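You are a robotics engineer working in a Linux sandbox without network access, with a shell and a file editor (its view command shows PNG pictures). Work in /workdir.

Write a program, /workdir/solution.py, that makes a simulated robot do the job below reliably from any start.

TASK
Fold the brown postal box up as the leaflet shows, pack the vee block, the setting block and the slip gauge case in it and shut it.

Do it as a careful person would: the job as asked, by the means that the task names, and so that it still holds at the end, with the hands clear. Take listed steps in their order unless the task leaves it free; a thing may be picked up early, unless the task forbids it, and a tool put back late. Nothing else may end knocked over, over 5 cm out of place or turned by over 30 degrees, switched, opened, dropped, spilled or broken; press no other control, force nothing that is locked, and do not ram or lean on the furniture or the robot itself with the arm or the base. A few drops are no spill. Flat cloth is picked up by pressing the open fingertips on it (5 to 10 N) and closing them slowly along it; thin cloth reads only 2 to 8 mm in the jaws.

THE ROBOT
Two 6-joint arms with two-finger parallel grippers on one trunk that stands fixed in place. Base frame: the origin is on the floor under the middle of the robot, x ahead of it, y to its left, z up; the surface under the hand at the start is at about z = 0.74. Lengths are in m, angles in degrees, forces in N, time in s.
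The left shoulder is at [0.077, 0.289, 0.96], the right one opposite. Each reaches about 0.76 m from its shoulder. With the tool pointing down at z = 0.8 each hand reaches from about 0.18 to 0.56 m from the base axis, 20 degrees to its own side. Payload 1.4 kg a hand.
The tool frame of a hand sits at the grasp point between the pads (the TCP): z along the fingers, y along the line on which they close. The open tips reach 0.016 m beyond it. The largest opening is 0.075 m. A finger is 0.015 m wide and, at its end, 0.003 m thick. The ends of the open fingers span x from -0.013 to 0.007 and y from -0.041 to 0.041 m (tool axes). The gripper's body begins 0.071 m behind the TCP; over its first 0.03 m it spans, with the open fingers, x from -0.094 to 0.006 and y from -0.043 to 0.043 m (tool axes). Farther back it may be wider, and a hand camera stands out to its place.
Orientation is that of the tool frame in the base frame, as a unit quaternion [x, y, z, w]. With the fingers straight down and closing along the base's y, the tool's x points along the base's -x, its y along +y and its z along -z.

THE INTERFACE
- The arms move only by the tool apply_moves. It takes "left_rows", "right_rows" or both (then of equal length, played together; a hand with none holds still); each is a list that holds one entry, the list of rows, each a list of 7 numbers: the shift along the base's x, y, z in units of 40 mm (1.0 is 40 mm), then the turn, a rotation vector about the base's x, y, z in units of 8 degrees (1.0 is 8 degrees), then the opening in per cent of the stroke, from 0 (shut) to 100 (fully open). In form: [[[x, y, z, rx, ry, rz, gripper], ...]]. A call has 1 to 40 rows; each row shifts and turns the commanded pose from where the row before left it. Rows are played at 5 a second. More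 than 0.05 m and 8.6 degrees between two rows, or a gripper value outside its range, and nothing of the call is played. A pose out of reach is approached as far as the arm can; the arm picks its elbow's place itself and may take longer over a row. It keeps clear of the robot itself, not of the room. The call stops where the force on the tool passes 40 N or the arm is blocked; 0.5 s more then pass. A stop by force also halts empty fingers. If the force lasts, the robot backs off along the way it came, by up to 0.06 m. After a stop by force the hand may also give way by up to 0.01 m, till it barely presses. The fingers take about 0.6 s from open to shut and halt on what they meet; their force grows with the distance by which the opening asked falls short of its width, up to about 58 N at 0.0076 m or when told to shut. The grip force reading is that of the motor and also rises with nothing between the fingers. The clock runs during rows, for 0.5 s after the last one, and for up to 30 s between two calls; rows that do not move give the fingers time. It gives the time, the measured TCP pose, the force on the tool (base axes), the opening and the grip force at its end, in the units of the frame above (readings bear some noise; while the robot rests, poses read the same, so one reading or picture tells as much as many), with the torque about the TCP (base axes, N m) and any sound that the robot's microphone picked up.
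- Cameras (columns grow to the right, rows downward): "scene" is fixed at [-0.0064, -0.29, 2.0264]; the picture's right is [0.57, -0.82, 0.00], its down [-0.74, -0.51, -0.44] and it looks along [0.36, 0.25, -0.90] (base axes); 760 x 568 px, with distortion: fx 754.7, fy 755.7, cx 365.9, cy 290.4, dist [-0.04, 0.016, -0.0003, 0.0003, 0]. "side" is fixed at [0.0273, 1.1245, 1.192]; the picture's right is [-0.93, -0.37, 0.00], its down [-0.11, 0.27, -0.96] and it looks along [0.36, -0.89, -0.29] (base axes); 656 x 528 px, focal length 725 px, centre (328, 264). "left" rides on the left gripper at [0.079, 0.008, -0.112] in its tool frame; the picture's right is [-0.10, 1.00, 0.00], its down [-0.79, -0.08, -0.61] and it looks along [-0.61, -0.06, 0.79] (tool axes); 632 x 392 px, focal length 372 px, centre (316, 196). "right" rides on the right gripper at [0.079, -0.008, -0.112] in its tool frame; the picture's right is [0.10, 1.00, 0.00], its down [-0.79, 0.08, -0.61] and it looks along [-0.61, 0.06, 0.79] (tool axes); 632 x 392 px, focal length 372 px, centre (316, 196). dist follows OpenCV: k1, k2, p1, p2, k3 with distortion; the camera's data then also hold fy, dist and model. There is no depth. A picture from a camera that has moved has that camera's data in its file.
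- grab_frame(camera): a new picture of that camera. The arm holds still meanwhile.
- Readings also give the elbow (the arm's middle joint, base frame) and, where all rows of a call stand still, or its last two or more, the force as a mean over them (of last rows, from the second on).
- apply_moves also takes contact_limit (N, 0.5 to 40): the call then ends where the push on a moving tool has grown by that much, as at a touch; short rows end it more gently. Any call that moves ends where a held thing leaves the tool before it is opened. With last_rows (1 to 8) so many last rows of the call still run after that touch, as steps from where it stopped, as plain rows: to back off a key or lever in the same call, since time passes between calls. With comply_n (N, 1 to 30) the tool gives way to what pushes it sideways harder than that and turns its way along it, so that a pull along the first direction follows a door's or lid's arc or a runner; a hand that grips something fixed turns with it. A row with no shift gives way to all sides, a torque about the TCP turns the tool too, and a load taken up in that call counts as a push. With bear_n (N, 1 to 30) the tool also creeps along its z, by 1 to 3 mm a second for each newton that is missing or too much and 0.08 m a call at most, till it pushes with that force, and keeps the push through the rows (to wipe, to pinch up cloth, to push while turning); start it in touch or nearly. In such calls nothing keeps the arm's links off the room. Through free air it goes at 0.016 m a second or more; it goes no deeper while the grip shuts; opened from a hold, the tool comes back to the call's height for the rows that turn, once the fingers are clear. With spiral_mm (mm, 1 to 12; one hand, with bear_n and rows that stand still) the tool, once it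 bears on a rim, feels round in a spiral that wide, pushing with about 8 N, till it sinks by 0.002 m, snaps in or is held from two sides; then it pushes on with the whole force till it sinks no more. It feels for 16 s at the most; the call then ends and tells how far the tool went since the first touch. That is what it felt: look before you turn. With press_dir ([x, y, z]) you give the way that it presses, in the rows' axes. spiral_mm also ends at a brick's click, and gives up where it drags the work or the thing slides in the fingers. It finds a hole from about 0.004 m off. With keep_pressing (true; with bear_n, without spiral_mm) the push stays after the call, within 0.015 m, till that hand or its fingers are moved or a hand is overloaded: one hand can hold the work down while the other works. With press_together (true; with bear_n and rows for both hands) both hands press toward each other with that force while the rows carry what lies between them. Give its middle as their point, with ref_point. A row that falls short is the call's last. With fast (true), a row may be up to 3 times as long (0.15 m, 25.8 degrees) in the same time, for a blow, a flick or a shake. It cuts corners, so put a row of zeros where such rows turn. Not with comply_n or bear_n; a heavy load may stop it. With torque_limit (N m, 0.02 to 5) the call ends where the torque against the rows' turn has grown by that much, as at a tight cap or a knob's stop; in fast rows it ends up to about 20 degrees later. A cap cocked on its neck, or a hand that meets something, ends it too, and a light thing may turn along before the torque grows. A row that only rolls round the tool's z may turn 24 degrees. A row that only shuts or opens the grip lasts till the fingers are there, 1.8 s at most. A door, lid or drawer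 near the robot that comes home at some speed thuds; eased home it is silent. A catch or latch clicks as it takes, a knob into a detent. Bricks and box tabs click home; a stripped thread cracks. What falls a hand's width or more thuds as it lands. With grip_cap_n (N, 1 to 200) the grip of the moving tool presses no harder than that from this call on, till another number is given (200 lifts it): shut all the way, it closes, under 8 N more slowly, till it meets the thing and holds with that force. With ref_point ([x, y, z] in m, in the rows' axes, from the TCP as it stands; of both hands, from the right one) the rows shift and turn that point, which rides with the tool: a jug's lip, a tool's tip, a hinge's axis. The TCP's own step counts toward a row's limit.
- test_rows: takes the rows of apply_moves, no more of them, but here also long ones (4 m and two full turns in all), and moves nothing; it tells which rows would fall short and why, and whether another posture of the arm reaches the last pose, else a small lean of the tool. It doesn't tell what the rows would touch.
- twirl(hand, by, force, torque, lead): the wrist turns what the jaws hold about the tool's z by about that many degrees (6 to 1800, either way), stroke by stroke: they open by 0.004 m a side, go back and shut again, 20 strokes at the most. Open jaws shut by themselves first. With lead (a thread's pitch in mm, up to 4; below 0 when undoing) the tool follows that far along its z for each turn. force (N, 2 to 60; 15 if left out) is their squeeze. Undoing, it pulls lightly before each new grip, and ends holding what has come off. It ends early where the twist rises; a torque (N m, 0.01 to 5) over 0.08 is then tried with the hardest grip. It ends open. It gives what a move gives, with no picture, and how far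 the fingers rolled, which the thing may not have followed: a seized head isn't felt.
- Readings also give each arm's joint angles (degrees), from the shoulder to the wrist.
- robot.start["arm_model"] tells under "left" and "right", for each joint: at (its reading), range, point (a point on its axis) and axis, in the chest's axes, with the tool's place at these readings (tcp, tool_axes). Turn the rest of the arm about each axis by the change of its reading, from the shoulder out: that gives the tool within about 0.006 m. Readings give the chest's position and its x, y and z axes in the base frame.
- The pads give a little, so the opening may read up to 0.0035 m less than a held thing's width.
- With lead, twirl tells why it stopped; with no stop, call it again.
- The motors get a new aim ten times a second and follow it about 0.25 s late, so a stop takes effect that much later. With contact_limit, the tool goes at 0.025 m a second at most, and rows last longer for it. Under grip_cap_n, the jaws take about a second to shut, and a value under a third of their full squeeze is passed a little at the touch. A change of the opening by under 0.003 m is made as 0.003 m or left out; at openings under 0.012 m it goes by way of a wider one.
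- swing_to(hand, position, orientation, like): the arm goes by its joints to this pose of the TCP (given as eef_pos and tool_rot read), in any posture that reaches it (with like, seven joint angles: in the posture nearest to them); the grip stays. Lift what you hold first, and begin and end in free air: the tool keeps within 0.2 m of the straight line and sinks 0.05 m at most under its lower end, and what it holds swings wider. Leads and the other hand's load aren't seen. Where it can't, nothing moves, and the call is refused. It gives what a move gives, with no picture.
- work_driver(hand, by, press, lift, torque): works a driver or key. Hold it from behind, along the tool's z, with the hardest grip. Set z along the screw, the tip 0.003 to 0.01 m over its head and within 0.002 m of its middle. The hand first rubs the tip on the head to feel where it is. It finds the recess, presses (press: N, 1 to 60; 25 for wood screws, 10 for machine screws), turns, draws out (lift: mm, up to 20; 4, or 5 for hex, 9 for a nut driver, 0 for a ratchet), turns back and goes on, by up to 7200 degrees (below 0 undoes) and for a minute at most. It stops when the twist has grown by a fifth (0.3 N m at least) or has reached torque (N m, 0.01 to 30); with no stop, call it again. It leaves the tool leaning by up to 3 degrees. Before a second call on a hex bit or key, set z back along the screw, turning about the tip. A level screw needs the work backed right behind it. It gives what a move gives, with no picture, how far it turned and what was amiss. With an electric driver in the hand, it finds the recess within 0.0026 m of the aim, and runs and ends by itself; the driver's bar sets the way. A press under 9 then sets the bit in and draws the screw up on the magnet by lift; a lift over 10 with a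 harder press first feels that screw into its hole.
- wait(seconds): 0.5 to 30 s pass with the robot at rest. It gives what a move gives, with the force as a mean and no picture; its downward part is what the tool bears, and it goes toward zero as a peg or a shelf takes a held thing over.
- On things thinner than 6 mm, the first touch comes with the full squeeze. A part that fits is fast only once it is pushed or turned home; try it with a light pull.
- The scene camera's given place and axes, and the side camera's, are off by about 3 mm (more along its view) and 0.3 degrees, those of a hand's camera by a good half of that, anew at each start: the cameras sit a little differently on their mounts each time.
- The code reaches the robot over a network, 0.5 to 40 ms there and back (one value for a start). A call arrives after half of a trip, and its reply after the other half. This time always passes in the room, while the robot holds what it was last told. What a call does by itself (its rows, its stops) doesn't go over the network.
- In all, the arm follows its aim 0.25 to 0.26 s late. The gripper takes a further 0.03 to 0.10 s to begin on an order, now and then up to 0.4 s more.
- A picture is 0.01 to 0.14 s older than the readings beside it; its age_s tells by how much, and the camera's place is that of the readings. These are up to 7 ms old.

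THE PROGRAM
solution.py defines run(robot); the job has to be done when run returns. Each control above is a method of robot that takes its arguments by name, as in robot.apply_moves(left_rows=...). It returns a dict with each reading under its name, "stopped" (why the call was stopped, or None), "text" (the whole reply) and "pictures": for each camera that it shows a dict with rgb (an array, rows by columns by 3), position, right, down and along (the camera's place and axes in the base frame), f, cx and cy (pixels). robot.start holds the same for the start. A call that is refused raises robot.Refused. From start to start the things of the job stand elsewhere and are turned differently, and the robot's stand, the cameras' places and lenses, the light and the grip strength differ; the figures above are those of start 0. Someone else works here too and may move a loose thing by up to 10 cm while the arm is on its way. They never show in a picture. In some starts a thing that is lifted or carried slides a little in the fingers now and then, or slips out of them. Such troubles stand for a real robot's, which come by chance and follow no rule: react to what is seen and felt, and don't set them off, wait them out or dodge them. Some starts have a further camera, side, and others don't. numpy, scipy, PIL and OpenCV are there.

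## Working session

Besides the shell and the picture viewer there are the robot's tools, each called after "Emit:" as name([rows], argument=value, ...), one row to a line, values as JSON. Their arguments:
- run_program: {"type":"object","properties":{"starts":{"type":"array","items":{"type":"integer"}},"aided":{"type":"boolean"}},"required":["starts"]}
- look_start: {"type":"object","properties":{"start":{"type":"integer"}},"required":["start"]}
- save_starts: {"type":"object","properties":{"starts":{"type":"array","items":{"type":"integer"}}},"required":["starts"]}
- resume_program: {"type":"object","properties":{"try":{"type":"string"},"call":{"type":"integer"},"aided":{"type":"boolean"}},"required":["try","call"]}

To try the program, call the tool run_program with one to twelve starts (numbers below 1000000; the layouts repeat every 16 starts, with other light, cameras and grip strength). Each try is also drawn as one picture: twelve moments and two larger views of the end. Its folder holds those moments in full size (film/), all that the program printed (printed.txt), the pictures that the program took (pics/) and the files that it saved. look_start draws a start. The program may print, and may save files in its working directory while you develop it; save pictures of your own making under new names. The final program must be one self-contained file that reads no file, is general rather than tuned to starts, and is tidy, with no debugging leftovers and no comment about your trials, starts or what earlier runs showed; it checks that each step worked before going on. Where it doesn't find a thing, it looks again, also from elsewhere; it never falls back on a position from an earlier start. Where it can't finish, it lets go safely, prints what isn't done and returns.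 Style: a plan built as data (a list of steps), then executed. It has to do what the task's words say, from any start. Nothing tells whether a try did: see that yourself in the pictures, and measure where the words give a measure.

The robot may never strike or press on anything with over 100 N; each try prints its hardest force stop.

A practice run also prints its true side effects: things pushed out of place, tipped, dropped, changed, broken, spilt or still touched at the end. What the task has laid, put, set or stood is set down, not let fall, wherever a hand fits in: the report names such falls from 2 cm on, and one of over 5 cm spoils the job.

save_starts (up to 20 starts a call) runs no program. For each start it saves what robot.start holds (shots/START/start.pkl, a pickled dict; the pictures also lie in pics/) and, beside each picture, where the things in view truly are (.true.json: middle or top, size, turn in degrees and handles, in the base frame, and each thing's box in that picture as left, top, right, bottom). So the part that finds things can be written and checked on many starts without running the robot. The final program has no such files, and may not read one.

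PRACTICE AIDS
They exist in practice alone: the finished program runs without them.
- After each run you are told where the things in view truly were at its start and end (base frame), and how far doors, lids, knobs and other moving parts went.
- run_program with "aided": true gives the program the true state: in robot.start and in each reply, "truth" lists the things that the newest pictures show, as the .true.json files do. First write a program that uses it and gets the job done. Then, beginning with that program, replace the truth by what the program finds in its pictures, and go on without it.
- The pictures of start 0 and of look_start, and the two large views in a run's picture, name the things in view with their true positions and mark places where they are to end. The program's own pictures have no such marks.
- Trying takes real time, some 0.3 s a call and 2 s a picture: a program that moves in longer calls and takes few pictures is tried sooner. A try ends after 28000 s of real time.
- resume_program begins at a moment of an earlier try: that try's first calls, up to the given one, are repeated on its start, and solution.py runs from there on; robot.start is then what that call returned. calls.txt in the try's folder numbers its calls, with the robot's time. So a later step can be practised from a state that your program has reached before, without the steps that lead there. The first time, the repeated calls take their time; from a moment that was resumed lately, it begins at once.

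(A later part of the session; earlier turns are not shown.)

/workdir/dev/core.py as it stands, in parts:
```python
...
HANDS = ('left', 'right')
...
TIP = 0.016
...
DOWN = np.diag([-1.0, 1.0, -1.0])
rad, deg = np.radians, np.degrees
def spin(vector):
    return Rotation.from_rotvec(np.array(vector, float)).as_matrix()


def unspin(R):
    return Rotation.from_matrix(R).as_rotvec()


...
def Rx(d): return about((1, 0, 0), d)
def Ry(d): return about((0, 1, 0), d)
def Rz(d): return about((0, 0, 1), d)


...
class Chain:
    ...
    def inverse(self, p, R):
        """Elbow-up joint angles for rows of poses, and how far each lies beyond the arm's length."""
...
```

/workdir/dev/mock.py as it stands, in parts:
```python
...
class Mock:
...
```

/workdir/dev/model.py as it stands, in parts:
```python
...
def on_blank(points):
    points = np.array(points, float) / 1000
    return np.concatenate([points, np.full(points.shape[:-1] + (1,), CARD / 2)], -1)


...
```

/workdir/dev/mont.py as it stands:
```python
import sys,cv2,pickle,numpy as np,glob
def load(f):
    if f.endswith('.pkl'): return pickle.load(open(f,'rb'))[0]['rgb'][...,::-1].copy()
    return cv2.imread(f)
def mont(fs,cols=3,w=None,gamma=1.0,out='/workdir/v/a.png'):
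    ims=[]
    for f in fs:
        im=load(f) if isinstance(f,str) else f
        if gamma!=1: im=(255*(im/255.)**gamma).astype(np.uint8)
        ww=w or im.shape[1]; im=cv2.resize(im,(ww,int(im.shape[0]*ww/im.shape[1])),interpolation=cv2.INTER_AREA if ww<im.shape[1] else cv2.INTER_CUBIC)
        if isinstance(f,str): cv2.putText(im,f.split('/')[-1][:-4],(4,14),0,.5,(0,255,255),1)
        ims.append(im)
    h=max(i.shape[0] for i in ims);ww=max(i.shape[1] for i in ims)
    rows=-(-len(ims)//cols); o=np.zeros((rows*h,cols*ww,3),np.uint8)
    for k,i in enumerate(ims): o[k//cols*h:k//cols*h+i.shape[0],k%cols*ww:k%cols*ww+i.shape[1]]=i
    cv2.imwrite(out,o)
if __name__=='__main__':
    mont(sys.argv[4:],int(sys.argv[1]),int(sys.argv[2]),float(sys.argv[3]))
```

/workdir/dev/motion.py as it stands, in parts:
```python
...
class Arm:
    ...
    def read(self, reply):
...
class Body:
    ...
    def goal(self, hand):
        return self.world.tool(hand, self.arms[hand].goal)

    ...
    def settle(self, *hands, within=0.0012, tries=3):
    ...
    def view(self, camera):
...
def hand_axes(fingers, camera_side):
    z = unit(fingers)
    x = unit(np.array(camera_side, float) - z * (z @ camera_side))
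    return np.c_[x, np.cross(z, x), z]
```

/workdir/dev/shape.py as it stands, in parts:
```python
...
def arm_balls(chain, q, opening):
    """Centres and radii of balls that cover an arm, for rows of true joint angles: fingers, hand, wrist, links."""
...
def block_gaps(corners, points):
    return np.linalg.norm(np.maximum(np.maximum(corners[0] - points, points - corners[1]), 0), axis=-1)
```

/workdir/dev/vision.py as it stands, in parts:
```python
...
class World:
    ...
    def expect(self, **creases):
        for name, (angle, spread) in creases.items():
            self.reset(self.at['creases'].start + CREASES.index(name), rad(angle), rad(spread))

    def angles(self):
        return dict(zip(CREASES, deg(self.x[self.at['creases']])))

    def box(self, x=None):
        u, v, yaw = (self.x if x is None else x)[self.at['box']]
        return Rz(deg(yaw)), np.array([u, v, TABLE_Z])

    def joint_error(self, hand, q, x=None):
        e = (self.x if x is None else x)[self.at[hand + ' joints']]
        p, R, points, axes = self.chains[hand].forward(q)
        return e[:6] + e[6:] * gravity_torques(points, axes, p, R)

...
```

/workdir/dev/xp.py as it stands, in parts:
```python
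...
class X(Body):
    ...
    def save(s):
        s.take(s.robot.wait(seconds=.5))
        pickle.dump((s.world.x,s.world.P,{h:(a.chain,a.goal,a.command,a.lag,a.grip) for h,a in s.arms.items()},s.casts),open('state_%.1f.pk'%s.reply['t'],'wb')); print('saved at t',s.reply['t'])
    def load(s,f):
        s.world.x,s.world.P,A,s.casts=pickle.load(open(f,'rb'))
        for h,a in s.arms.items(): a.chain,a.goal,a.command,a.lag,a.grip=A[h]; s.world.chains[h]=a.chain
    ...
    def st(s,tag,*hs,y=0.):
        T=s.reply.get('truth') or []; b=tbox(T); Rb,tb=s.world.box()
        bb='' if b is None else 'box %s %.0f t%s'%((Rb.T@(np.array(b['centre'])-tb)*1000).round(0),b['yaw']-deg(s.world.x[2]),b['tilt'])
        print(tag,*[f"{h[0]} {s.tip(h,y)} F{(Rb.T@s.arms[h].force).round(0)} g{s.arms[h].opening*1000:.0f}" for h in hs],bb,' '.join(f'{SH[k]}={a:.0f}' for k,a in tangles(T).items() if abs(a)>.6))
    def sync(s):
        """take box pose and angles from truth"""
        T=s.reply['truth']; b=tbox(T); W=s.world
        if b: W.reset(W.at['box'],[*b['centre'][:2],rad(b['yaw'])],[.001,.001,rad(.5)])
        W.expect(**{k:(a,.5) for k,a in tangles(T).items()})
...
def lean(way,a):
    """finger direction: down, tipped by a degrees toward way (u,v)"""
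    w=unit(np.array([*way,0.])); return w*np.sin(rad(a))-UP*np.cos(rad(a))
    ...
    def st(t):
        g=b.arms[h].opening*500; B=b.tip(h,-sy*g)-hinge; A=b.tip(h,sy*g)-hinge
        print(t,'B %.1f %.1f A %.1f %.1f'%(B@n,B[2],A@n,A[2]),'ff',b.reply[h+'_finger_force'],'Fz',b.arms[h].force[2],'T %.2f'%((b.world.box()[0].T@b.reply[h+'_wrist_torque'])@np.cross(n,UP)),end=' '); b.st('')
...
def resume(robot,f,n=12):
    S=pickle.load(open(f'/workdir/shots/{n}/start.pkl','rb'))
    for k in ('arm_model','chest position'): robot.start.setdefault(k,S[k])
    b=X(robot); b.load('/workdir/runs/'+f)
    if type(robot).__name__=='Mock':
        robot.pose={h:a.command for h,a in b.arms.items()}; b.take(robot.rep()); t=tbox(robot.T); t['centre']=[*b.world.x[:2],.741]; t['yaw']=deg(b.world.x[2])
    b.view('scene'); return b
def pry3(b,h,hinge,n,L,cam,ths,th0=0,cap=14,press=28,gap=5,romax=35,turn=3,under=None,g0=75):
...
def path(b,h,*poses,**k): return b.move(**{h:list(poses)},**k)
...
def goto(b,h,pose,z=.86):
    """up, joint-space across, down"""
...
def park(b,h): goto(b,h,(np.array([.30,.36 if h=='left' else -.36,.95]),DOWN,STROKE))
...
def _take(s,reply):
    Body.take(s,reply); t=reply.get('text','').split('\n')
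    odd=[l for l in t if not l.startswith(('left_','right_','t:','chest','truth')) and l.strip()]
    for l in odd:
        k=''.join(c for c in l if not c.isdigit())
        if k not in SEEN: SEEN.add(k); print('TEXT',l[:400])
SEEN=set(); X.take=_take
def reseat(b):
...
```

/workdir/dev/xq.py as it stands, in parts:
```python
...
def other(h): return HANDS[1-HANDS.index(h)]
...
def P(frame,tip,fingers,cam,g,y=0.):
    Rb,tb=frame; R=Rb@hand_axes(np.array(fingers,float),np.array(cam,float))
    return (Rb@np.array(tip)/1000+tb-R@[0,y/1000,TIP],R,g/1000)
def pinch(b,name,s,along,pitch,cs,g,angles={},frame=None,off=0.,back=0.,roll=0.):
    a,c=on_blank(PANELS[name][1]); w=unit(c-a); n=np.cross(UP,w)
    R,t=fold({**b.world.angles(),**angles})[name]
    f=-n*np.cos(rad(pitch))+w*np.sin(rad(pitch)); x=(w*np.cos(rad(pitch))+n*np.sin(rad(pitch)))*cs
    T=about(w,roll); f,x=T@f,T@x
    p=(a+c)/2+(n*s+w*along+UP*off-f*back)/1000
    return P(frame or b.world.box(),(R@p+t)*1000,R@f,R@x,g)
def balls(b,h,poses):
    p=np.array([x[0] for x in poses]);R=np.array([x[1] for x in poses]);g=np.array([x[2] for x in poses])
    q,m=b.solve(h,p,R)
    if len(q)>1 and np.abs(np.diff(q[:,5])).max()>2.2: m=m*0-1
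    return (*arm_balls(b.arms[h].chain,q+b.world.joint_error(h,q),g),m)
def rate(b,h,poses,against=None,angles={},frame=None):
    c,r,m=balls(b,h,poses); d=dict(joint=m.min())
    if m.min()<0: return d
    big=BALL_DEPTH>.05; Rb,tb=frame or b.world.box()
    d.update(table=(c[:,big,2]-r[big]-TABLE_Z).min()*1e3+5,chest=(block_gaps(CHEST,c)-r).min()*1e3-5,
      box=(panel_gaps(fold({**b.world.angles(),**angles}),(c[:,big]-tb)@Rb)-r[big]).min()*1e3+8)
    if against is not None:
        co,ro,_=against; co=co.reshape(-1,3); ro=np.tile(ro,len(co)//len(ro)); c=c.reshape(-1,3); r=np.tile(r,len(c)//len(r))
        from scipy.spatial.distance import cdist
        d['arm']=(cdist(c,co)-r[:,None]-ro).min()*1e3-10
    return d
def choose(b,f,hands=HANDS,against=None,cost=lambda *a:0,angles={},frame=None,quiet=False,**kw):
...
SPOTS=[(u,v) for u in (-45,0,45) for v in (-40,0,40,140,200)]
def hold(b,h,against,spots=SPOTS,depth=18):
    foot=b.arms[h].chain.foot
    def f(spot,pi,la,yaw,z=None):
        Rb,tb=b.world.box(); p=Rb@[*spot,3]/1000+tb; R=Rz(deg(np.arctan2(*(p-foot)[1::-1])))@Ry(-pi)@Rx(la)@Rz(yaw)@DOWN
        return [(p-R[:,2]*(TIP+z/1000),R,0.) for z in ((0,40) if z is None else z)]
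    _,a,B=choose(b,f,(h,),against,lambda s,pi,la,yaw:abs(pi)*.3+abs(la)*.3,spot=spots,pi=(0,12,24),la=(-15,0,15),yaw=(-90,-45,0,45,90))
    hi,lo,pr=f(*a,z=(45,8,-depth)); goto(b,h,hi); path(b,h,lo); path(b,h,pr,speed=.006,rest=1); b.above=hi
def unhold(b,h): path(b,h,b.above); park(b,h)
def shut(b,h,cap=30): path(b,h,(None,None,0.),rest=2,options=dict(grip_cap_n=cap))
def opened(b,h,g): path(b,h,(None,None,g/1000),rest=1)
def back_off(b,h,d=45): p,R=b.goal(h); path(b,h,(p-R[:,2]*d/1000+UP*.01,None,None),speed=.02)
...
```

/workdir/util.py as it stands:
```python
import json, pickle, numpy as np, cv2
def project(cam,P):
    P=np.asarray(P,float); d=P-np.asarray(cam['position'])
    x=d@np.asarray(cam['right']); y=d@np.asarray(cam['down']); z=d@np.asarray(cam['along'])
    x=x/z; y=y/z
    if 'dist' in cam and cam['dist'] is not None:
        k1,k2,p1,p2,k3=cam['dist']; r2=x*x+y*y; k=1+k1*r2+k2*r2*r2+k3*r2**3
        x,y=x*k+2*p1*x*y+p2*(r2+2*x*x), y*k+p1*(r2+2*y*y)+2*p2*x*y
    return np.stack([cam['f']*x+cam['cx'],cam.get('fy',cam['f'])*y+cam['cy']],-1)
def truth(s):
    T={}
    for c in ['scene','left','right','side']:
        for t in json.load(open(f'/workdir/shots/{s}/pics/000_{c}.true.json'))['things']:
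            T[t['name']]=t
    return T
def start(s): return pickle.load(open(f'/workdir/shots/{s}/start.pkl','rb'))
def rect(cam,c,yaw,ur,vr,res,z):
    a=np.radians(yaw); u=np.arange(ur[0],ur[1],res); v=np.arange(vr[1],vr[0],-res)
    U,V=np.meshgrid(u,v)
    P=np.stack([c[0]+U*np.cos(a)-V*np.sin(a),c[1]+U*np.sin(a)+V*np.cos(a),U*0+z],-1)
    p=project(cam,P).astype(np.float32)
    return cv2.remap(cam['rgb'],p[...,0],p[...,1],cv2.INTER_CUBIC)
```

View /workdir/v/a.png

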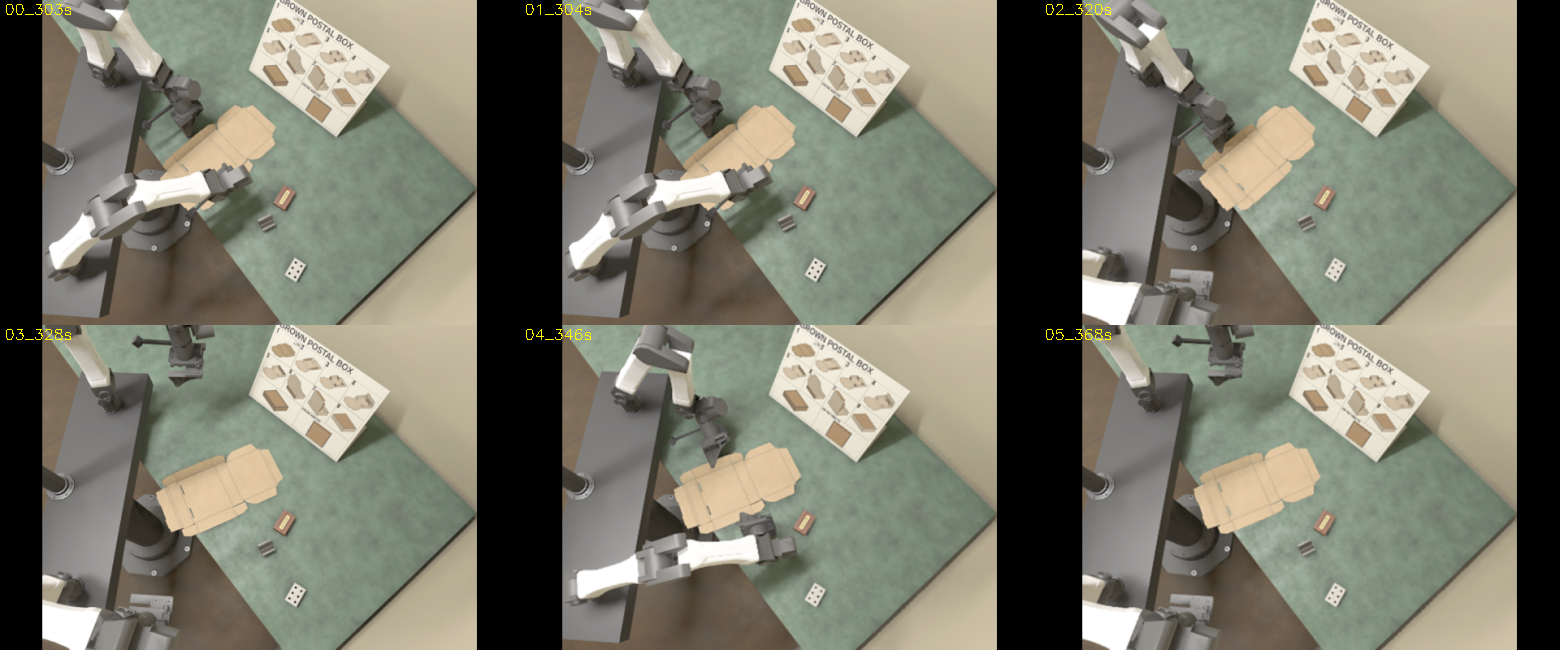

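```bash
cd /workdir; grep -v TEXT runs/018_start15/printed.txt | cut -c1-170 | head -14; sed -n 3,30p runs/018_start15/solution.py | cut -c1-260; sed -n 1,200p runs/023_start15/calls.txt | sed -n '126,160p' | cut -c1-60 | paste - - - -
```

```text
seesaw r [ -14.2 -135.3   -9.8] F[ 0. -0.  6.] g0 box [-2. -9. 41.] -1 t17 in=-7 tp=-7 fr=-5
in l [-86.8  32.1  41.8] F[-3.  0.  3.] g50 box [-2. -9. 41.] -1 t17 in=-7 tp=-7 fr=-5
shut l [-88.9  27.7  36.1] F[-0. -1.  1.] g2 box [-3. -9. 27.] 0 t4 in=-9 tp=-10 fr=-18 s-=34 bk=-2 lid=-1
off l [-86.1  29.9  14.3] F[-3.  0.  4.] g2 box [ 1. -4.  6.] 1 t2 s-=36 in=-1 bk=-2 lid=-1
a 55 T[-0.39, -0.08, 0.06] l [-77.8  30.9  21.1] F[ 0. -0.  1.] g2 box [ 8. -4.  8.] 1 t3 s-=48 bk=-2 lid=-1 in=-1
a 70 T[-0.3, -0.09, -0.01] l [-76.4  29.7  19.2] F[-5. -1.  3.] g2 box [ 9. -5.  5.] 1 t2 s-=65 bk=-2 lid=-1 in=-1
a 90 T[-0.42, 0.06, -0.01] l [-70.4  28.8  19.8] F[-7. -1.  3.] g2 box [10. -6.  2.] 1 t1 s-=85
open l [-81.1  31.5  12.7] F[-3. -1.  0.] g45 box [19. -6.  3.] 1 t1 s-=41 fr=-3
5s box [19. -6.  3.] 1 t1 s-=41 fr=-3
106 l [-63.8  30.   26.8] F[-8. -1.  6.] g2 box [11. -1.  2.] 0 t0 s-=100
open l [-76.9  30.3  17.2] F[-3. -0.  4.] g45 box [21.  2.  2.] 2 t0 s-=49
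5s box [21.  2.  2.] 2 t0 s-=49
saved at t 75.0
def run(robot):
    b=resume(robot,'014_start15/state_22.2.pk',15)
    F=lambda z:b.B((-10,-135,z),-UP,(-1,0,0),0)
    goto(b,'right',F(25))
    for z in (-12,-13,-14,-15,-16,-17):
        path(b,'right',F(z),speed=.005,rest=1)
        if tz(b,'side-')>35: break
    b.st('seesaw','right')
    S=lambda a,g,off=0,lift=0:G(b,'side-',12,al,pi,cs,g,{'side-':a},off=off,lift=lift)
    al,pi,cs=30,0,-1
    z=max(40,tz(b,'side-')+7)
    s0=sh(b,S(35,50,0,z-12),(3,0,0))
    goto(b,'left',sh(b,s0,(-45,0,0)))
    path(b,'left',s0,rest=1,speed=.008); b.st('in','left')
    path(b,'left',(None,None,0),rest=1,options=dict(grip_cap_n=30)); b.st('shut','left'); b.look('left',False); b.look('scene',False)
    b.move(right=[F(25)],left=[S(40,0)],speed=.006); b.st('off','left')
    park(b,'right')
    for a in (55,70,90):
        path(b,'left',*[S(x,0) for x in np.linspace(a-10,a,3)],rest=1); b.st(f'a {a} T{b.reply["left_wrist_torque"]}','left')
    path(b,'left',S(90,45),rest=3); b.st('open','left')
    b.take(robot.wait(seconds=5)); b.st('5s'); b.sync(); b.look('left',False); b.look('scene',False)
    path(b,'left',S(80,40));path(b,'left',S(80,0),rest=3)
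    path(b,'left',*[S(x,0) for x in np.linspace(85,106,4)],rest=1); b.st(f'106','left')
    path(b,'left',S(106,45),rest=3); b.st('open','left')
    b.take(robot.wait(seconds=5)); b.st('5s'); b.sync(); b.save()
126 304.2 s grab_frame	127 307.6 s apply_moves	128 308.7 s apply_moves	129 312.9 s apply_moves
130 316.6 s apply_moves	131 317.9 s apply_moves	132 320.3 s apply_moves	133 322.4 s apply_moves
134 323.6 s apply_moves	135 324.7 s apply_moves	136 327.9 s apply_moves	137 327.9 s grab_frame
138 331.6 s apply_moves	139 333.0 s apply_moves	140 335.6 s apply_moves	141 339.6 s apply_moves
142 341.7 s apply_moves	143 343.3 s apply_moves	144 345.8 s apply_moves	145 347.0 s apply_moves
146 348.2 s apply_moves	147 352.0 s apply_moves	148 358.7 s apply_moves	149 361.5 s apply_moves
150 362.6 s apply_moves	151 363.8 s apply_moves	152 367.5 s apply_moves	153 368.6 s wait
154 374.4 s apply_moves	155 375.8 s apply_moves	156 377.6 s apply_moves	157 381.3 s apply_moves
158 382.4 s apply_moves	159 385.4 s apply_moves	160 387.8 s apply_moves	
```

```bash
cd /workdir; cat > /tmp/t.py <<'EOF'
import sys; sys.path[:0]=['/workdir','/workdir/dev']
from mock import *
from xq import *
b=resume(Mock(15),'023_start15/state_368.6.pk',15)
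b.world.x[:3]=[.379,.045,rad(-63)]; b.world.expect(**{'side-':(52,1)})
n='front ear-'; a0,a1=on_blank(PANELS[n][1]); sg=np.sign(abs(a1[0])-abs(a0[0])); su=np.sign(a0[0])
def S(x,le,lv,yaw,off=-5,back=0):
        p,R,_=pinch(b,n,35,-2*sg,-90*sg,1,0,{n:x},off=off); tip=p+R[:,2]*TIP
        R=b.world.box()[0]@Rx(lv)@Ry(le*su)@Rz(yaw)@DOWN
        return tip-R[:,2]*(TIP+back/1000),R,0.
for k in (45,34,22,11,0):
    c,r,m=balls(b,'left',[S(0,30,-12,90,-22,k)]); g=(block_gaps(CHEST,c)-r)[0]; i=np.argsort(g)[:3]; print(k,i,g[i]*1000,c[0,i]*1000,r[i])
EOF
python3 /tmp/t.py; python3 dev/mont.py 2 760 0.5 shots/15/pics/000_scene.png start0/pics/000_side.png
```

```text
45 [36 14  9] [41.6 44.8 45.3] [[229.5 195.8 836.2]
 [226.6 175.1 837.1]
 [227.3 163.6 825.4]] [0. 0. 0.]
34 [36 14  9] [41.3 44.4 46.1] [[230.3 190.  826.9]
 [227.3 169.3 827.8]
 [228.1 157.8 816.1]] [0. 0. 0.]
22 [46 36 14] [41.5 42.1 45.1] [[154.6 140.8 890.5]
 [231.1 183.7 816.7]
 [228.1 162.9 817.6]] [0. 0. 0.]
11 [46 45 44] [32.2 37.2 39.3] [[155.4 135.  881.2]
 [175.6 143.7 873.9]
 [193.  152.5 869.7]] [0. 0. 0.]
0 [46 45 44] [22.9 28.1 31.6] [[156.1 129.2 871.9]
 [176.3 137.9 864.6]
 [193.8 146.7 860.4]] [0. 0. 0.]
```

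View /workdir/v/a.png

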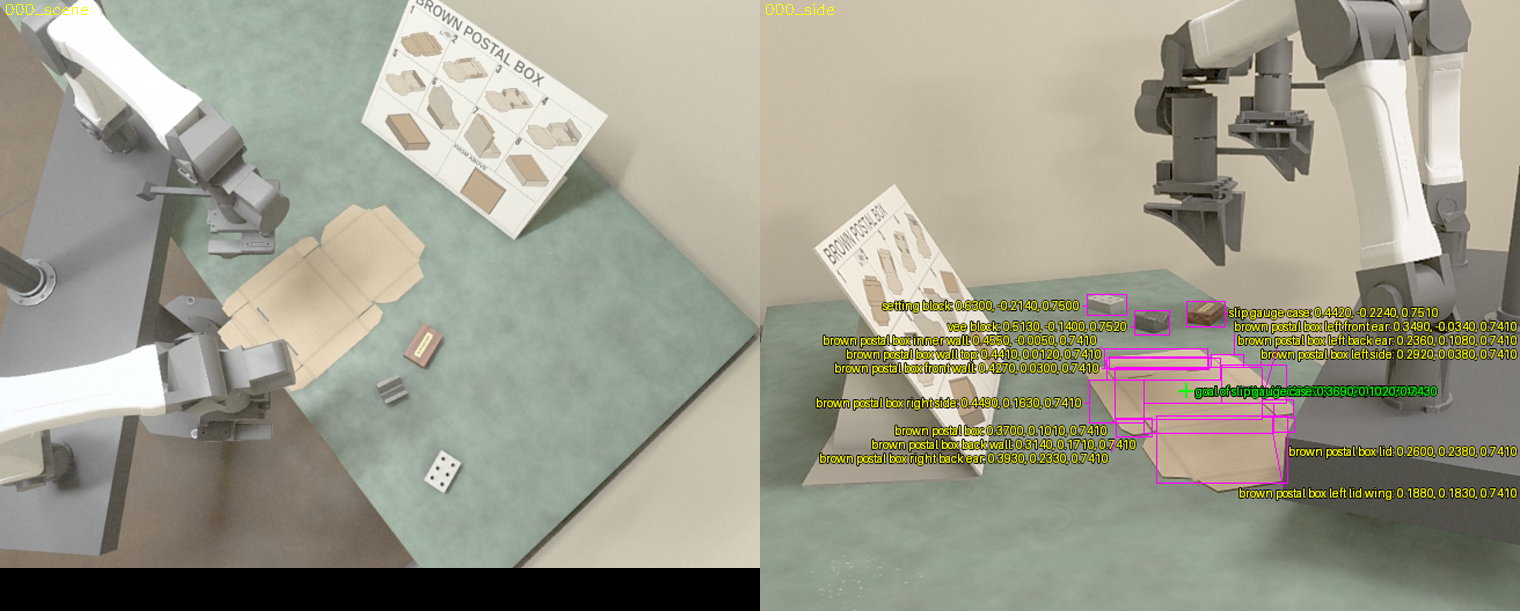

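```bash
cd /workdir; cat > solution.py <<'EOF'
import sys; sys.path.insert(0,'/workdir/dev')
from xq import *
from scipy.spatial.distance import cdist
def run(robot):
    b=resume(robot,'014_start15/state_22.2.pk',15); rng=np.random.default_rng(0); out=[]
    def probe(h,kind,n):
        A=b.arms[h]; O=b.arms[other(h)]; co,ro=arm_balls(O.chain,O.q,O.opening); k=0
        while k<n:
            R=spin([*rng.uniform(-1,1,2),0])@Rz(rng.uniform(-180,180))@DOWN
            p=np.array([rng.uniform(.15,.4),rng.uniform(-.25,.25),rng.uniform(.75,.8)]) if kind=='chest' else O.command[0]+rng.uniform(-.17,.17,3)*[1,1,.1]
            away=np.array([.03,0,.09]) if kind=='chest' else np.array([0,.1 if h=='left' else -.1,0])
            q,over=A.chain.inverse(np.array([p+away,p]),np.array([R,R])); L=A.chain.limits
            if over.max()>1e-5 or np.minimum(q-L[:,0],L[:,1]-q).min()<.12: continue
            g=float(rng.choice([0,.03,.075])); c,r=arm_balls(A.chain,q,g)
            gap=(block_gaps(CHEST,c)-r).min(1); ga=np.array([(cdist(x,co)-r[:,None]-ro).min() for x in c])
            if kind!='chest': gap,ga=ga,gap
            if not(gap[0]>.06 and -.005<gap[1]<.055 and ga.min()>.06): continue
            k+=1; rows=[[*((p+away-A.command[0])/.04).tolist(),*(deg(unspin(R@A.command[1].T))/8).tolist(),g/.00075]]+[[*(-away/.04/3).tolist(),0,0,0,g/.00075]]*3
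            try: t=robot.test_rows(**{h+'_rows':[rows]})
            except robot.Refused as e: t=dict(text='REF '+str(e))
            if len(out)<3: print({a:x for a,x in t.items() if a not in('truth','pictures')})
            out.append((h,kind,q,g,O.q,O.opening,t['text']))
    probe('left','chest',130); probe('right','chest',70)
    goto(b,'right',(np.array([.4,0,.8]),Rz(40)@DOWN,0.)); probe('left','arm',70)
    goto(b,'right',(np.array([.36,0,.8]),Rz(-50)@DOWN,0.03)); probe('left','arm',70)
    pickle.dump(out,open('probe.pk','wb'))
EOF
```

```text
(no output)
```

Emit:
resume_program(try="014_start15", call=17)

```text
start 15: the program ran to its end; ended at 44 s after 343 calls; force stops 0; side effects: none; picture: runs/024_start15/film.png
truly, at the start (base frame, m): brown postal box middle [0.428, 0.008, 0.741], turned -45.0 degrees; vee block middle [0.608, -0.138, 0.752], turned -61.0 degrees; brown postal box inside top [0.429, 0.009, 0.743], turned -45.0 degrees; setting block middle [0.703, -0.279, 0.75], turned 60.0 degrees; slip gauge case middle [0.664, -0.053, 0.751], turned 60.0 degrees; brown postal box left side middle [0.357, 0.08, 0.741], turned to 0.0 degrees (shut 90.0, open 0.0); brown postal box left front ear middle [0.292, 0.015, 0.741], turned to 0.0 degrees (shut 90.0, open 0.0); brown postal box inner wall middle [0.332, -0.087, 0.741], turned to -0.0 degrees (shut 90.0, open 0.0); brown postal box right front ear middle [0.434, -0.128, 0.741], turned to 0.0 degrees (shut 90.0, open 0.0); brown postal box left back ear middle [0.422, 0.143, 0.741], turned to 0.0 degrees (shut 90.0, open 0.0); brown postal box wall top middle [0.348, -0.071, 0.741], turned to -0.0 degrees (shut 90.0, open 0.0); brown postal box front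 wall middle [0.364, -0.056, 0.741], turned to -0.0 degrees (shut 90.0, open 0.0); brown postal box back wall middle [0.493, 0.072, 0.741], turned to -0.0 degrees (shut 90.0, open 0.0); brown postal box right side middle [0.499, -0.063, 0.741], turned to 0.0 degrees (shut 90.0, open 0.0); brown postal box left lid wing middle [0.491, 0.199, 0.741], turned to 0.0 degrees (shut 90.0, open 0.0); brown postal box lid middle [0.554, 0.132, 0.741], turned to -0.0 degrees (shut 90.0, open 0.0)
truly, at the end (base frame, m): brown postal box middle [0.428, 0.008, 0.741], turned -45.0 degrees; vee block middle [0.608, -0.138, 0.752], turned -61.0 degrees; brown postal box inside top [0.429, 0.009, 0.743], turned -45.0 degrees; setting block middle [0.703, -0.279, 0.75], turned 60.0 degrees; slip gauge case middle [0.664, -0.053, 0.751], turned 60.0 degrees; brown postal box front wall middle [0.364, -0.056, 0.741], turned to -0.0 degrees (shut 90.0, open 0.0); brown postal box left front ear middle [0.292, 0.015, 0.741], turned to 0.0 degrees (shut 90.0, open 0.0); brown postal box wall top middle [0.348, -0.071, 0.741], turned to -0.0 degrees (shut 90.0, open 0.0); brown postal box left side middle [0.357, 0.08, 0.741], turned to 0.0 degrees (shut 90.0, open 0.0); brown postal box inner wall middle [0.332, -0.087, 0.741], turned to -0.0 degrees (shut 90.0, open 0.0); brown postal box right front ear middle [0.434, -0.128, 0.741], turned to 0.0 degrees (shut 90.0, open 0.0); brown postal box back wall middle [0.493, 0.072, 0.741], turned to -0.0 degrees (shut 90.0, open 0.0); brown postal box right side middle [0.499, -0.063, 0.741], turned to 0.0 degrees (shut 90.0, open 0.0); brown postal box left back ear middle [0.422, 0.143, 0.741], turned to 0.0 degrees (shut 90.0, open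 0.0); brown postal box right back ear middle [0.563, 0.0, 0.741], turned to 0.0 degrees (shut 90.0, open 0.0); brown postal box lid middle [0.554, 0.132, 0.741], turned to -0.0 degrees (shut 90.0, open 0.0)
truly, parts that move: brown postal box left side turns from 90 (shut) to 0 (open) degrees: 0 at the start, 0 to 0 on the way, 0 at the end; brown postal box left front ear turns from 90 (shut) to 0 (open) degrees: 0 at the start, 0 to 0 on the way, 0 at the end; brown postal box inner wall turns from 90 (shut) to 0 (open) degrees: -0 at the start, -0 to -0 on the way, -0 at the end; brown postal box right front ear turns from 90 (shut) to 0 (open) degrees: 0 at the start, 0 to 0 on the way, 0 at the end; brown postal box left back ear turns from 90 (shut) to 0 (open) degrees: 0 at the start, 0 to 0 on the way, 0 at the end; brown postal box wall top turns from 90 (shut) to 0 (open) degrees: -0 at the start, -0 to -0 on the way, -0 at the end; brown postal box front wall turns from 90 (shut) to 0 (open) degrees: -0 at the start, -0 to -0 on the way, -0 at the end; brown postal box back wall turns from 90 (shut) to 0 (open) degrees: -0 at the start, -0 to -0 on the way, -0 at the end
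{'stopped': None, 'text': 'every row is in reach', 'every row is in reach': ''}
{'stopped': None, 'text': 'every row is in reach', 'every row is in reach': ''}
{'stopped': None, 'text': "left hand would fall short: row 4 (row 4: the arm would meet the robot's body; short by 0.029 m and 0.0 degrees; no clear posture reaches the last pose from here; it does with the tool turned by [7.0, 10.0, -8.0] degrees about the base axes)", 'left hand would fall short': "row 4 (row 4: the arm would meet the robot's body; short by 0.029 m and 0.0 degrees; no clear posture reaches the last pose from here; it does with the tool turned by [7.0, 10.0, -8.0] degrees about the base axes)"}
TEXT right joints allow a turn about the tool's z of: [110.0, -120.0]
```

```bash
cd /workdir; cat > /tmp/t.py <<'EOF'
import sys; sys.path[:0]=['/workdir','/workdir/dev']
from mock import *
from xq import *
from scipy.spatial.distance import cdist
S=start(15); CH={h:Arm(h,S).chain for h in HANDS}
out=pickle.load(open('runs/024_start15/probe.pk','rb'))
part=lambda i:'fing' if i<32 else 'body' if i<42 else 'cam' if i<47 else 'link'
import collections
D=collections.defaultdict(list)
for h,kind,q,g,oq,og,t in out:
    c,r=arm_balls(CH[h],q[1],g); co,ro=arm_balls(CH[other(h)],oq,og); bad='short' in t
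    if kind=='chest': gap=block_gaps(CHEST,c)-r; i=gap.argmin(); key=(kind,part(i),'top' if c[i,2]-.825>c[i,0]-.17 else 'front')
    else: gap=cdist(c,co)-r[:,None]-ro; i,j=np.unravel_index(gap.argmin(),gap.shape); key=(kind,*sorted((part(i),part(j))))
    D[key].append((round(gap.min()*1000),('X' if 'row 1' not in t and 'rows 1' not in t else 'Y') if bad else ''))
for k in sorted(D): print(k,' '.join(f'{a}{x}' for a,x in sorted(D[k])))
EOF
python3 /tmp/t.py
```

```text
('arm', 'body', 'body') 0 8 11 16 18 25 29 40 49
('arm', 'body', 'cam') -5 -4 -4 -3 -3 0 0X 4 4 8 18 18 22 25 29 33 37 39 47 50
('arm', 'body', 'fing') -3 -2 3 7 10 10 17 17 20 21 21 23 24 26 30 32 34 36 36 37 44 44 45 48 54 54
('arm', 'body', 'link') -4 -2 5 12 16 23 24 32 41 45 48 52 53
('arm', 'cam', 'cam') -4 -1 -1 1 2 4 12 23 28 30 31 34 45 48 52 53
('arm', 'cam', 'fing') 7 8 19 24 26 33 44 48 51 54
('arm', 'cam', 'link') 0 19 20 30 35 38 49 50 50 50 50 51
('arm', 'fing', 'fing') -3 0 3 10 11 13X 14 17 21 25 26 44 45 45 46
('arm', 'fing', 'link') 36 36 45
('arm', 'link', 'link') -1 3 3 5X 9 9 12 15 18 18 23 24 33 35 45 51
('chest', 'body', 'front') -3 0X 1X 3X 6 8 10 10X 11 12 12X 16 22 22 24 27 27 28 30 31 31Y 33 34 35 38 39 40 41 42Y 43 47 53 54 54 54 54
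('chest', 'body', 'top') -5X -2X 10X 17X 20 39 55
('chest', 'cam', 'front') 6 9 11 12 12 18 19 19 20 22 22 24 24 24 27 27 27 28 29 29 30 30 30 33 33 34 35 36 37 39 40 40 41 41 41 43 43 44 46 46 46 46 47 48 48 48 49 49 49 50 51 53 53 53 53
('chest', 'cam', 'top') -4X -3X 0X 1X 1X 3X 4X 6X 7X 10 10X 10X 11 11 14X 20 21 23 25 28 29 29 35 35 36 37 37 38 38 39 41 42 44 47 47 52 53
('chest', 'fing', 'front') -4X -4X -3X -1 1X 2 2 2 5 14X 16 16 16 16X 17Y 19 19 19 24 26 27 28 28 30 31 31 33 33 34 35 35 38 38 39 39 40 42 42 43 43 44 44 48 48 49 51 51 52 52 52 53 53 54 55 55 55
('chest', 'fing', 'top') -4X -3X 13X 16X 28
('chest', 'link', 'front') -3X 7X 51
('chest', 'link', 'top') 17X
```

```bash
cd /workdir; cat >> /tmp/t.py <<'EOF'
print()
for h,kind,q,g,oq,og,t in out:
    if 'row 1' in t or 'rows 1' in t:
        c,r=arm_balls(CH[h],q[0],g); print(h,deg(q[0]),c[46]*1000,(cdist(c[:47],c[-2:])-r[:47,None]-r[-2:]).min(),t[:110])
b=resume(Mock(15),'023_start15/state_368.6.pk',15)
for h in HANDS: print(deg(b.world.x[b.world.at[h+' joints']]))
EOF
python3 /tmp/t.py | tail -7
```

```text
('chest', 'link', 'top') 17X

left [ 59.2  66.7  71.8  70.5 159.7 -87.4] [382.4 -64.9 947.9] 0.22169241541459986 left hand would fall short: row 1 (row 1: joint 4 at its end (1 is at the shoulder); short by 0.195 m and 78.0
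left [  57.9   50.3   86.5   76.5  142.4 -110.4] [402.4 -35.6 958.7] 0.19539030481308184 left hand would fall short: row 1, 2, 3, 4 (row 1: joint 6 at its end (1 is at the shoulder); short by 0.14 m 
right [  8.  -23.6 147.8  36.   77.1  11.6] [ 127.2 -254.5  962. ] 0.07495688918745488 right hand would fall short: row 1, 2, 3, 4 (row 1: the arm would meet the robot's body; short by 0.031 m and 
[ 0.6 -1.8  2.  -2.6 -0.7  2.5  0.  -0.   0.  -0.1 -0.   0. ]
[ 1.3 -0.4  0.7 -1.7  1.6 -3.3  0.   0.   0.  -0.   0.  -0. ]
```

```bash
cd /workdir
python3 - <<'EOF'
s=open('/workdir/dev/xq.py').read()
s=s.replace("    return (*arm_balls(b.arms[h].chain,q+b.world.joint_error(h,q),g),m)","    b.told=arm_balls(b.arms[h].chain,q,g)[0]\n    return (*arm_balls(b.arms[h].chain,q+b.world.joint_error(h,q),g),m)")
s=s.replace("chest=(block_gaps(CHEST,c)-r).min()*1e3-5,","chest=min((block_gaps(CHEST,c)-r).min()*1e3-5,(block_gaps(CHEST,b.told)-r).min()*1e3-22),")
s=s.replace(".min()*1e3-10\n",".min()*1e3-18\n")
s+='''
def flick(b,n,le=8,over=28,z0=-5,spots=SPOTS):
    a0,a1=on_blank(PANELS[n][1])*1000; su,sv=np.sign(a0[:2]); L=49 if sv<0 else 47.2; u=su*(97 if sv<0 else 102)
    def S(s,z,lu,cs):
        f=Ry(lu*su)@lean((0,-sv),le); y=np.sign(hand_axes(f,(cs,0,0))[1,1]*sv)*30
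        return P(b.world.box(),(u,sv*(68.1+s),z),f,(cs,0,0),60,y=y)
    h,a,B=choose(b,lambda *a:[S(L+6,45,*a),S(L+6,z0,*a),S(0,25,*a)],cost=lambda lu,cs:abs(lu)*.4,lu=(-20,-10,0,10,20),cs=(-1,1))
    hold(b,other(h),B,spots,depth=24); b.sync()
    goto(b,h,S(L+6,45,*a)); path(b,h,S(L+6,8,*a),rest=1); b.settle(h); path(b,h,S(L+6,z0,*a),speed=.005)
    y=np.sign((b.world.box()[0].T@b.goal(h)[1])[1,1]*sv)*30
    b.st(n,h,y=y); path(b,h,S(L-over,z0,*a),speed=.008); b.st('push',h,y=y)
    path(b,h,S(L-over-8,22,*a),speed=.005); b.st('lift',h,y=y)
    path(b,h,S(0,25,*a),speed=.006); b.st('up',h,y=y)
    path(b,h,S(35,25,*a),S(35,70,*a)); park(b,h); unhold(b,other(h)); b.st('done'); b.sync()
def by_ear(b,n,top=88,cap=40):
    side='side'+n[-1]; a0,a1=on_blank(PANELS[n][1]); sg=np.sign(abs(a1[0])-abs(a0[0]))
    S=lambda x,g,pi,cs,e=90,**k:pinch(b,n,16,0,-pi*sg,cs,g,{n:e,side:x},**k)
    h,a,B=choose(b,lambda *a:[S(0,60,*a,back=45,off=-14),S(0,60,*a,off=-14)]+[S(x,3,*a) for x in (45,top)],cost=lambda pi,cs:abs(pi-40)*.1,pi=range(10,71,10),cs=(-1,1))
    goto(b,h,S(0,60,*a,back=45,off=-14)); path(b,h,S(0,60,*a,off=-14)); path(b,h,S(0,30,*a),speed=.005); shut(b,h,cap); b.st('pinched',h)
    path(b,h,*[S(x,0,*a) for x in np.linspace(8,40,4)]); b.st('40',h)
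    path(b,h,*[S(x,0,*a) for x in np.linspace(50,top,5)],rest=4); b.st('top',h)
    path(b,h,*[S(x,0,*a) for x in np.linspace(top,45,4)],turn=7); opened(b,h,40); back_off(b,h); park(b,h); b.st('done'); b.sync()
'''
open('/workdir/dev/xq.py','w').write(s)
s=open('/workdir/dev/xp.py').read()
s=s.replace("not l.startswith(('left_',","not l.startswith(('left joints','right joints','stops so','left_',")
s=s.replace("SEEN=set();","    if 'out of reach' in reply.get('text','') or reply.get('stopped'): raise RuntimeError('short or stopped')\nSEEN=set();")
s=s.replace("    b.view('scene'); return b","        b.sync=lambda:0\n    b.view('scene'); return b")
open('/workdir/dev/xp.py','w').write(s)
EOF
cat > solution.py <<'EOF'
import sys; sys.path.insert(0,'/workdir/dev')
from xq import *
def run(robot):
    b=resume(robot,'014_start15/state_22.2.pk',15)
    flick(b,'front ear-'); b.save()
    by_ear(b,'front ear-')
    flick(b,'front ear+',over=20); b.save()
    by_ear(b,'front ear+'); b.save()
EOF
python3 dev/mock.py 15
```

```text
best left {'lu': 0, 'cs': -1} {'joint': 35, 'table': 47, 'chest': 31, 'box': 47}
best right {'spot': (45, 40), 'pi': 12, 'la': 15, 'yaw': 0} {'joint': 26, 'table': 52, 'chest': 104, 'box': 52, 'arm': 2}
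best left {'pi': 40, 'cs': 1} {'joint': -1}
0,*a) for x in np.linspace(50,top,5)],rest=4); b.st('top',h)
    ~~~~^^^^^^^^^^^^^^^^^^^^^^^^^^^^^^^^^^^^^^^^^^^^^^^^^^^^^^^^
  File "/workdir/dev/xp.py", line 143, in path
    def path(b,h,*poses,**k): return b.move(**{h:list(poses)},**k)
                                     ~~~~~~^^^^^^^^^^^^^^^^^^^^^^^
  File "/workdir/dev/motion.py", line 120, in move
    raise RuntimeError(f'{hand} hand out of reach {margin.round(1)} {deg(q[margin.argmin()])}')
RuntimeError: left hand out of reach [33.1 27.3 21.3 15.3  8.8  1.5 -8.1 -1.  -1.  -1.  -1.  -1.1 -1.1 -1.1 -1.1] [45.9 81.2 27.7 96.1 90.2 -1.4]
```

```bash
cd /workdir; python3 - <<'EOF'
s=open('/workdir/dev/xq.py').read()
s=s.replace("cost=lambda pi,cs:abs(pi-40)*.1,pi=range(10,71,10),cs=(-1,1))","cost=lambda pi,cs,e:abs(pi-40)*.1+abs(e-75)*.1,pi=range(10,71,10),cs=(-1,1),e=(55,65,75,85))")
open('/workdir/dev/xq.py','w').write(s)
EOF
python3 dev/mock.py 15
```

```text
best left {'lu': 0, 'cs': -1} {'joint': 35, 'table': 47, 'chest': 31, 'box': 47}
best right {'spot': (45, 40), 'pi': 12, 'la': 15, 'yaw': 0} {'joint': 26, 'table': 52, 'chest': 104, 'box': 52, 'arm': 2}
best left {'pi': 40, 'cs': -1, 'e': 75} {'joint': -1}
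th(b,h,S(0,60,*a,off=-14)); path(b,h,S(0,30,*a),speed=.005); shut(b,h,cap); b.st('pinched',h)
                                          ~~~~^^^^^^^^^^^^^^^^^^^^^^^^
  File "/workdir/dev/xp.py", line 143, in path
    def path(b,h,*poses,**k): return b.move(**{h:list(poses)},**k)
                                     ~~~~~~^^^^^^^^^^^^^^^^^^^^^^^
  File "/workdir/dev/motion.py", line 120, in move
    raise RuntimeError(f'{hand} hand out of reach {margin.round(1)} {deg(q[margin.argmin()])}')
RuntimeError: left hand out of reach [-59.4 -60.4 -61.4 -62.3] [  59.6   38.5  155.1  -48.6  111.6 -180.3]
```

```bash
cd /workdir; python3 - <<'EOF'
s=open('/workdir/dev/xq.py').read()
s=s[:s.index("def by_ear")]+'''def by_ear(b,n,top=88,cap=40):
    side='side'+n[-1]; a0,a1=on_blank(PANELS[n][1]); sg=np.sign(abs(a1[0])-abs(a0[0])); x0=b.world.angles()[side]
    S=lambda x,g,pi,cs,e=90,**k:pinch(b,n,16,0,-pi*sg,cs,g,{n:e,side:x},**k)
    h,a,B=choose(b,lambda *a:[S(x0,50,*a,back=45,off=-10),S(x0,50,*a,off=-10)]+[S(x,3,*a) for x in ((x0+top)/2,top)],cost=lambda pi,cs,e:abs(pi+x0-40)*.1+abs(e-75)*.1,pi=range(10,91,10),cs=(-1,1),e=(55,65,75,85))
    goto(b,h,S(x0,50,*a,back=45,off=-10)); path(b,h,S(x0,50,*a,off=-10)); path(b,h,S(x0,24,*a),speed=.005); shut(b,h,cap); b.st('pinched',h)
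    path(b,h,*[S(x,0,*a) for x in np.linspace(x0,x0+25,4)]); b.st('25',h)
    path(b,h,*[S(x,0,*a) for x in np.linspace(x0+30,top,5)],rest=4); b.st('top',h)
    path(b,h,*[S(x,0,*a) for x in np.linspace(top,top/2,4)],turn=7); opened(b,h,40); back_off(b,h); park(b,h); b.st('done'); b.world.expect(**{side:(top/2,3)}); b.sync()
'''
open('/workdir/dev/xq.py','w').write(s)
EOF
cat > solution.py <<'EOF'
import sys; sys.path.insert(0,'/workdir/dev')
from xq import *
def run(robot):
    b=resume(robot,'014_start15/state_22.2.pk',15)
    flick(b,'front ear-'); b.save()
    by_ear(b,'front ear-',60); by_ear(b,'front ear-',90)
    flick(b,'front ear+',over=20); b.save()
    by_ear(b,'front ear+',cap=25); b.save()
EOF
python3 dev/mock.py 15
```

```text
best left {'lu': 0, 'cs': -1} {'joint': 35, 'table': 47, 'chest': 31, 'box': 47}
best right {'spot': (45, 40), 'pi': 12, 'la': 15, 'yaw': 0} {'joint': 26, 'table': 52, 'chest': 104, 'box': 52, 'arm': 2}
best right {'pi': 20, 'cs': 1, 'e': 85} {'joint': 9, 'table': 20, 'chest': 14, 'box': 20}
best right {'pi': 40, 'cs': -1, 'e': 85} {'joint': 20, 'table': 24, 'chest': 12, 'box': 24}
best right {'lu': 0, 'cs': -1} {'joint': 44, 'table': 47, 'chest': 142, 'box': 53}
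best left {'spot': (-45, 40), 'pi': 0, 'la': 0, 'yaw': 0} {'joint': 26, 'table': 57, 'chest': 125, 'box': 57, 'arm': 24}
best right {'pi': 30, 'cs': 1, 'e': 65} {'joint': 38, 'table': 2, 'chest': 66, 'box': 2}
mock ok 128.29999999999998 60
```

Emit:
resume_program(try="014_start15", call=17, aided=true)

```text
start 15: the program crashed; ended at 35 s after 5 calls; force stops 0; side effects: post box is still touched; picture: runs/025_start15/film.png
truly, at the start (base frame, m): brown postal box middle [0.428, 0.008, 0.741], turned -45.0 degrees; vee block middle [0.608, -0.138, 0.752], turned -61.0 degrees; brown postal box inside top [0.429, 0.009, 0.743], turned -45.0 degrees; setting block middle [0.703, -0.279, 0.75], turned 60.0 degrees; slip gauge case middle [0.664, -0.053, 0.751], turned 60.0 degrees; brown postal box left side middle [0.357, 0.08, 0.741], turned to 0.0 degrees (shut 90.0, open 0.0); brown postal box left front ear middle [0.292, 0.015, 0.741], turned to 0.0 degrees (shut 90.0, open 0.0); brown postal box inner wall middle [0.332, -0.087, 0.741], turned to -0.0 degrees (shut 90.0, open 0.0); brown postal box right front ear middle [0.434, -0.128, 0.741], turned to 0.0 degrees (shut 90.0, open 0.0); brown postal box left back ear middle [0.422, 0.143, 0.741], turned to 0.0 degrees (shut 90.0, open 0.0); brown postal box wall top middle [0.348, -0.071, 0.741], turned to -0.0 degrees (shut 90.0, open 0.0); brown postal box front wall middle [0.364, -0.056, 0.741], turned to -0.0 degrees (shut 90.0, open 0.0); brown postal box back wall middle [0.493, 0.072, 0.741], turned to -0.0 degrees (shut 90.0, open 0.0); brown postal box right side middle [0.499, -0.063, 0.741], turned to 0.0 degrees (shut 90.0, open 0.0); brown postal box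 left lid wing middle [0.491, 0.199, 0.741], turned to 0.0 degrees (shut 90.0, open 0.0); brown postal box lid middle [0.554, 0.132, 0.741], turned to -0.0 degrees (shut 90.0, open 0.0)
truly, at the end (base frame, m): brown postal box middle [0.431, 0.012, 0.741], turned -45.0 degrees; vee block middle [0.608, -0.138, 0.752], turned -61.0 degrees; brown postal box inside top [0.432, 0.013, 0.743], turned -45.0 degrees; setting block middle [0.703, -0.279, 0.75], turned 60.0 degrees; slip gauge case middle [0.664, -0.053, 0.751], turned 60.0 degrees; brown postal box right side middle [0.502, -0.059, 0.742], turned to 0.0 degrees (shut 90.0, open 0.0); brown postal box right back ear middle [0.565, 0.005, 0.742], turned to 0.0 degrees (shut 90.0, open 0.0); brown postal box back wall middle [0.495, 0.076, 0.741], turned to 0.0 degrees (shut 90.0, open 0.0); brown postal box right front ear middle [0.437, -0.124, 0.742], turned to 0.0 degrees (shut 90.0, open 0.0); brown postal box front wall middle [0.367, -0.052, 0.742], turned to 0.0 degrees (shut 90.0, open 0.0); brown postal box left side middle [0.36, 0.083, 0.742], turned to 0.0 degrees (shut 90.0, open 0.0); brown postal box left front ear middle [0.295, 0.018, 0.742], turned to 0.0 degrees (shut 90.0, open 0.0); brown postal box right lid wing middle [0.622, 0.074, 0.742], turned to 0.0 degrees (shut 90.0, open 0.0); brown postal box lid middle [0.556, 0.137, 0.742], turned to -0.0 degrees (shut 90.0, open 0.0); brown postal box wall top middle [0.351, -0.068, 0.742], turned to -0.0 degrees (shut 90.0, open 0.0); brown postal box left back ear middle [0.424, 0.147, 0.742], turned to 0.0 degrees (shut 90.0, open 0.0)
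truly, parts that move: brown postal box left side turns from 90 (shut) to 0 (open) degrees: 0 at the start, 0 to 0 on the way, 0 at the end; brown postal box left front ear turns from 90 (shut) to 0 (open) degrees: 0 at the start, 0 to 0 on the way, 0 at the end; brown postal box inner wall turns from 90 (shut) to 0 (open) degrees: -0 at the start, -0 to -0 on the way, -0 at the end; brown postal box right front ear turns from 90 (shut) to 0 (open) degrees: 0 at the start, 0 to 0 on the way, 0 at the end; brown postal box left back ear turns from 90 (shut) to 0 (open) degrees: 0 at the start, 0 to 0 on the way, 0 at the end; brown postal box wall top turns from 90 (shut) to 0 (open) degrees: -0 at the start, -0 to -0 on the way, -0 at the end; brown postal box front wall turns from 90 (shut) to 0 (open) degrees: -0 at the start, -0 to -0 on the way, 0 at the end; brown postal box back wall turns from 90 (shut) to 0 (open) degrees: -0 at the start, -0 to -0 on the way, 0 at the end
best left {'lu': 0, 'cs': -1} {'joint': 35, 'table': 47, 'chest': 31, 'box': 47}
best right {'spot': (45, 40), 'pi': 12, 'la': 15, 'yaw': 0} {'joint': 26, 'table': 52, 'chest': 104, 'box': 52, 'arm': 2}
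TEXT left hand out of reach, approached as far as the arm can: row 16 (row 16: the arm would meet the other arm; short by 0.014 m and 1.0 degrees)
Traceback (most recent call last):
  File "solution.py", line 5, in run
    flick(b,'front ear-'); b.save()
    ~~~~~^^^^^^^^^^^^^^^^
  File "/workdir/dev/xq.py", line 82, in flick
    goto(b,h,S(L+6,45,*a)); path(b,h,S(L+6,8,*a),rest=1); b.settle(h); path(b,h,S(L+6,z0,*a),speed=.005)
    ~~~~^^^^^^^^^^^^^^^^^^
  File "/workdir/dev/xp.py", line 172, in goto
    b.play({h:rows+[Q[-1]]},{h:gs+[pose[2]]})
    ~~~~~~^^^^^^^^^^^^^^^^^^^^^^^^^^^^^^^^^^^
  File "/workdir/dev/motion.py", line 84, in play
    self.take(self.robot.apply_moves(**{hand + '_rows': [r] for hand, r in rows.items()}, **options))
    ~~~~~~~~~^^^^^^^^^^^^^^^^^^^^^^^^^^^^^^^^^^^^^^^^^^^^^^^^^^^^^^^^^^^^^^^^^^^^^^^^^^^^^^^^^^^^^^^^
  File "/workdir/dev/xp.py", line 186, in _take
    if 'out of reach' in reply.get('text','') or reply.get('stopped'): raise RuntimeError('short or stopped')
                                                                       ^^^^^^^^^^^^^^^^^^^^^^^^^^^^^^^^^^^^^^
RuntimeError: short or stopped
```

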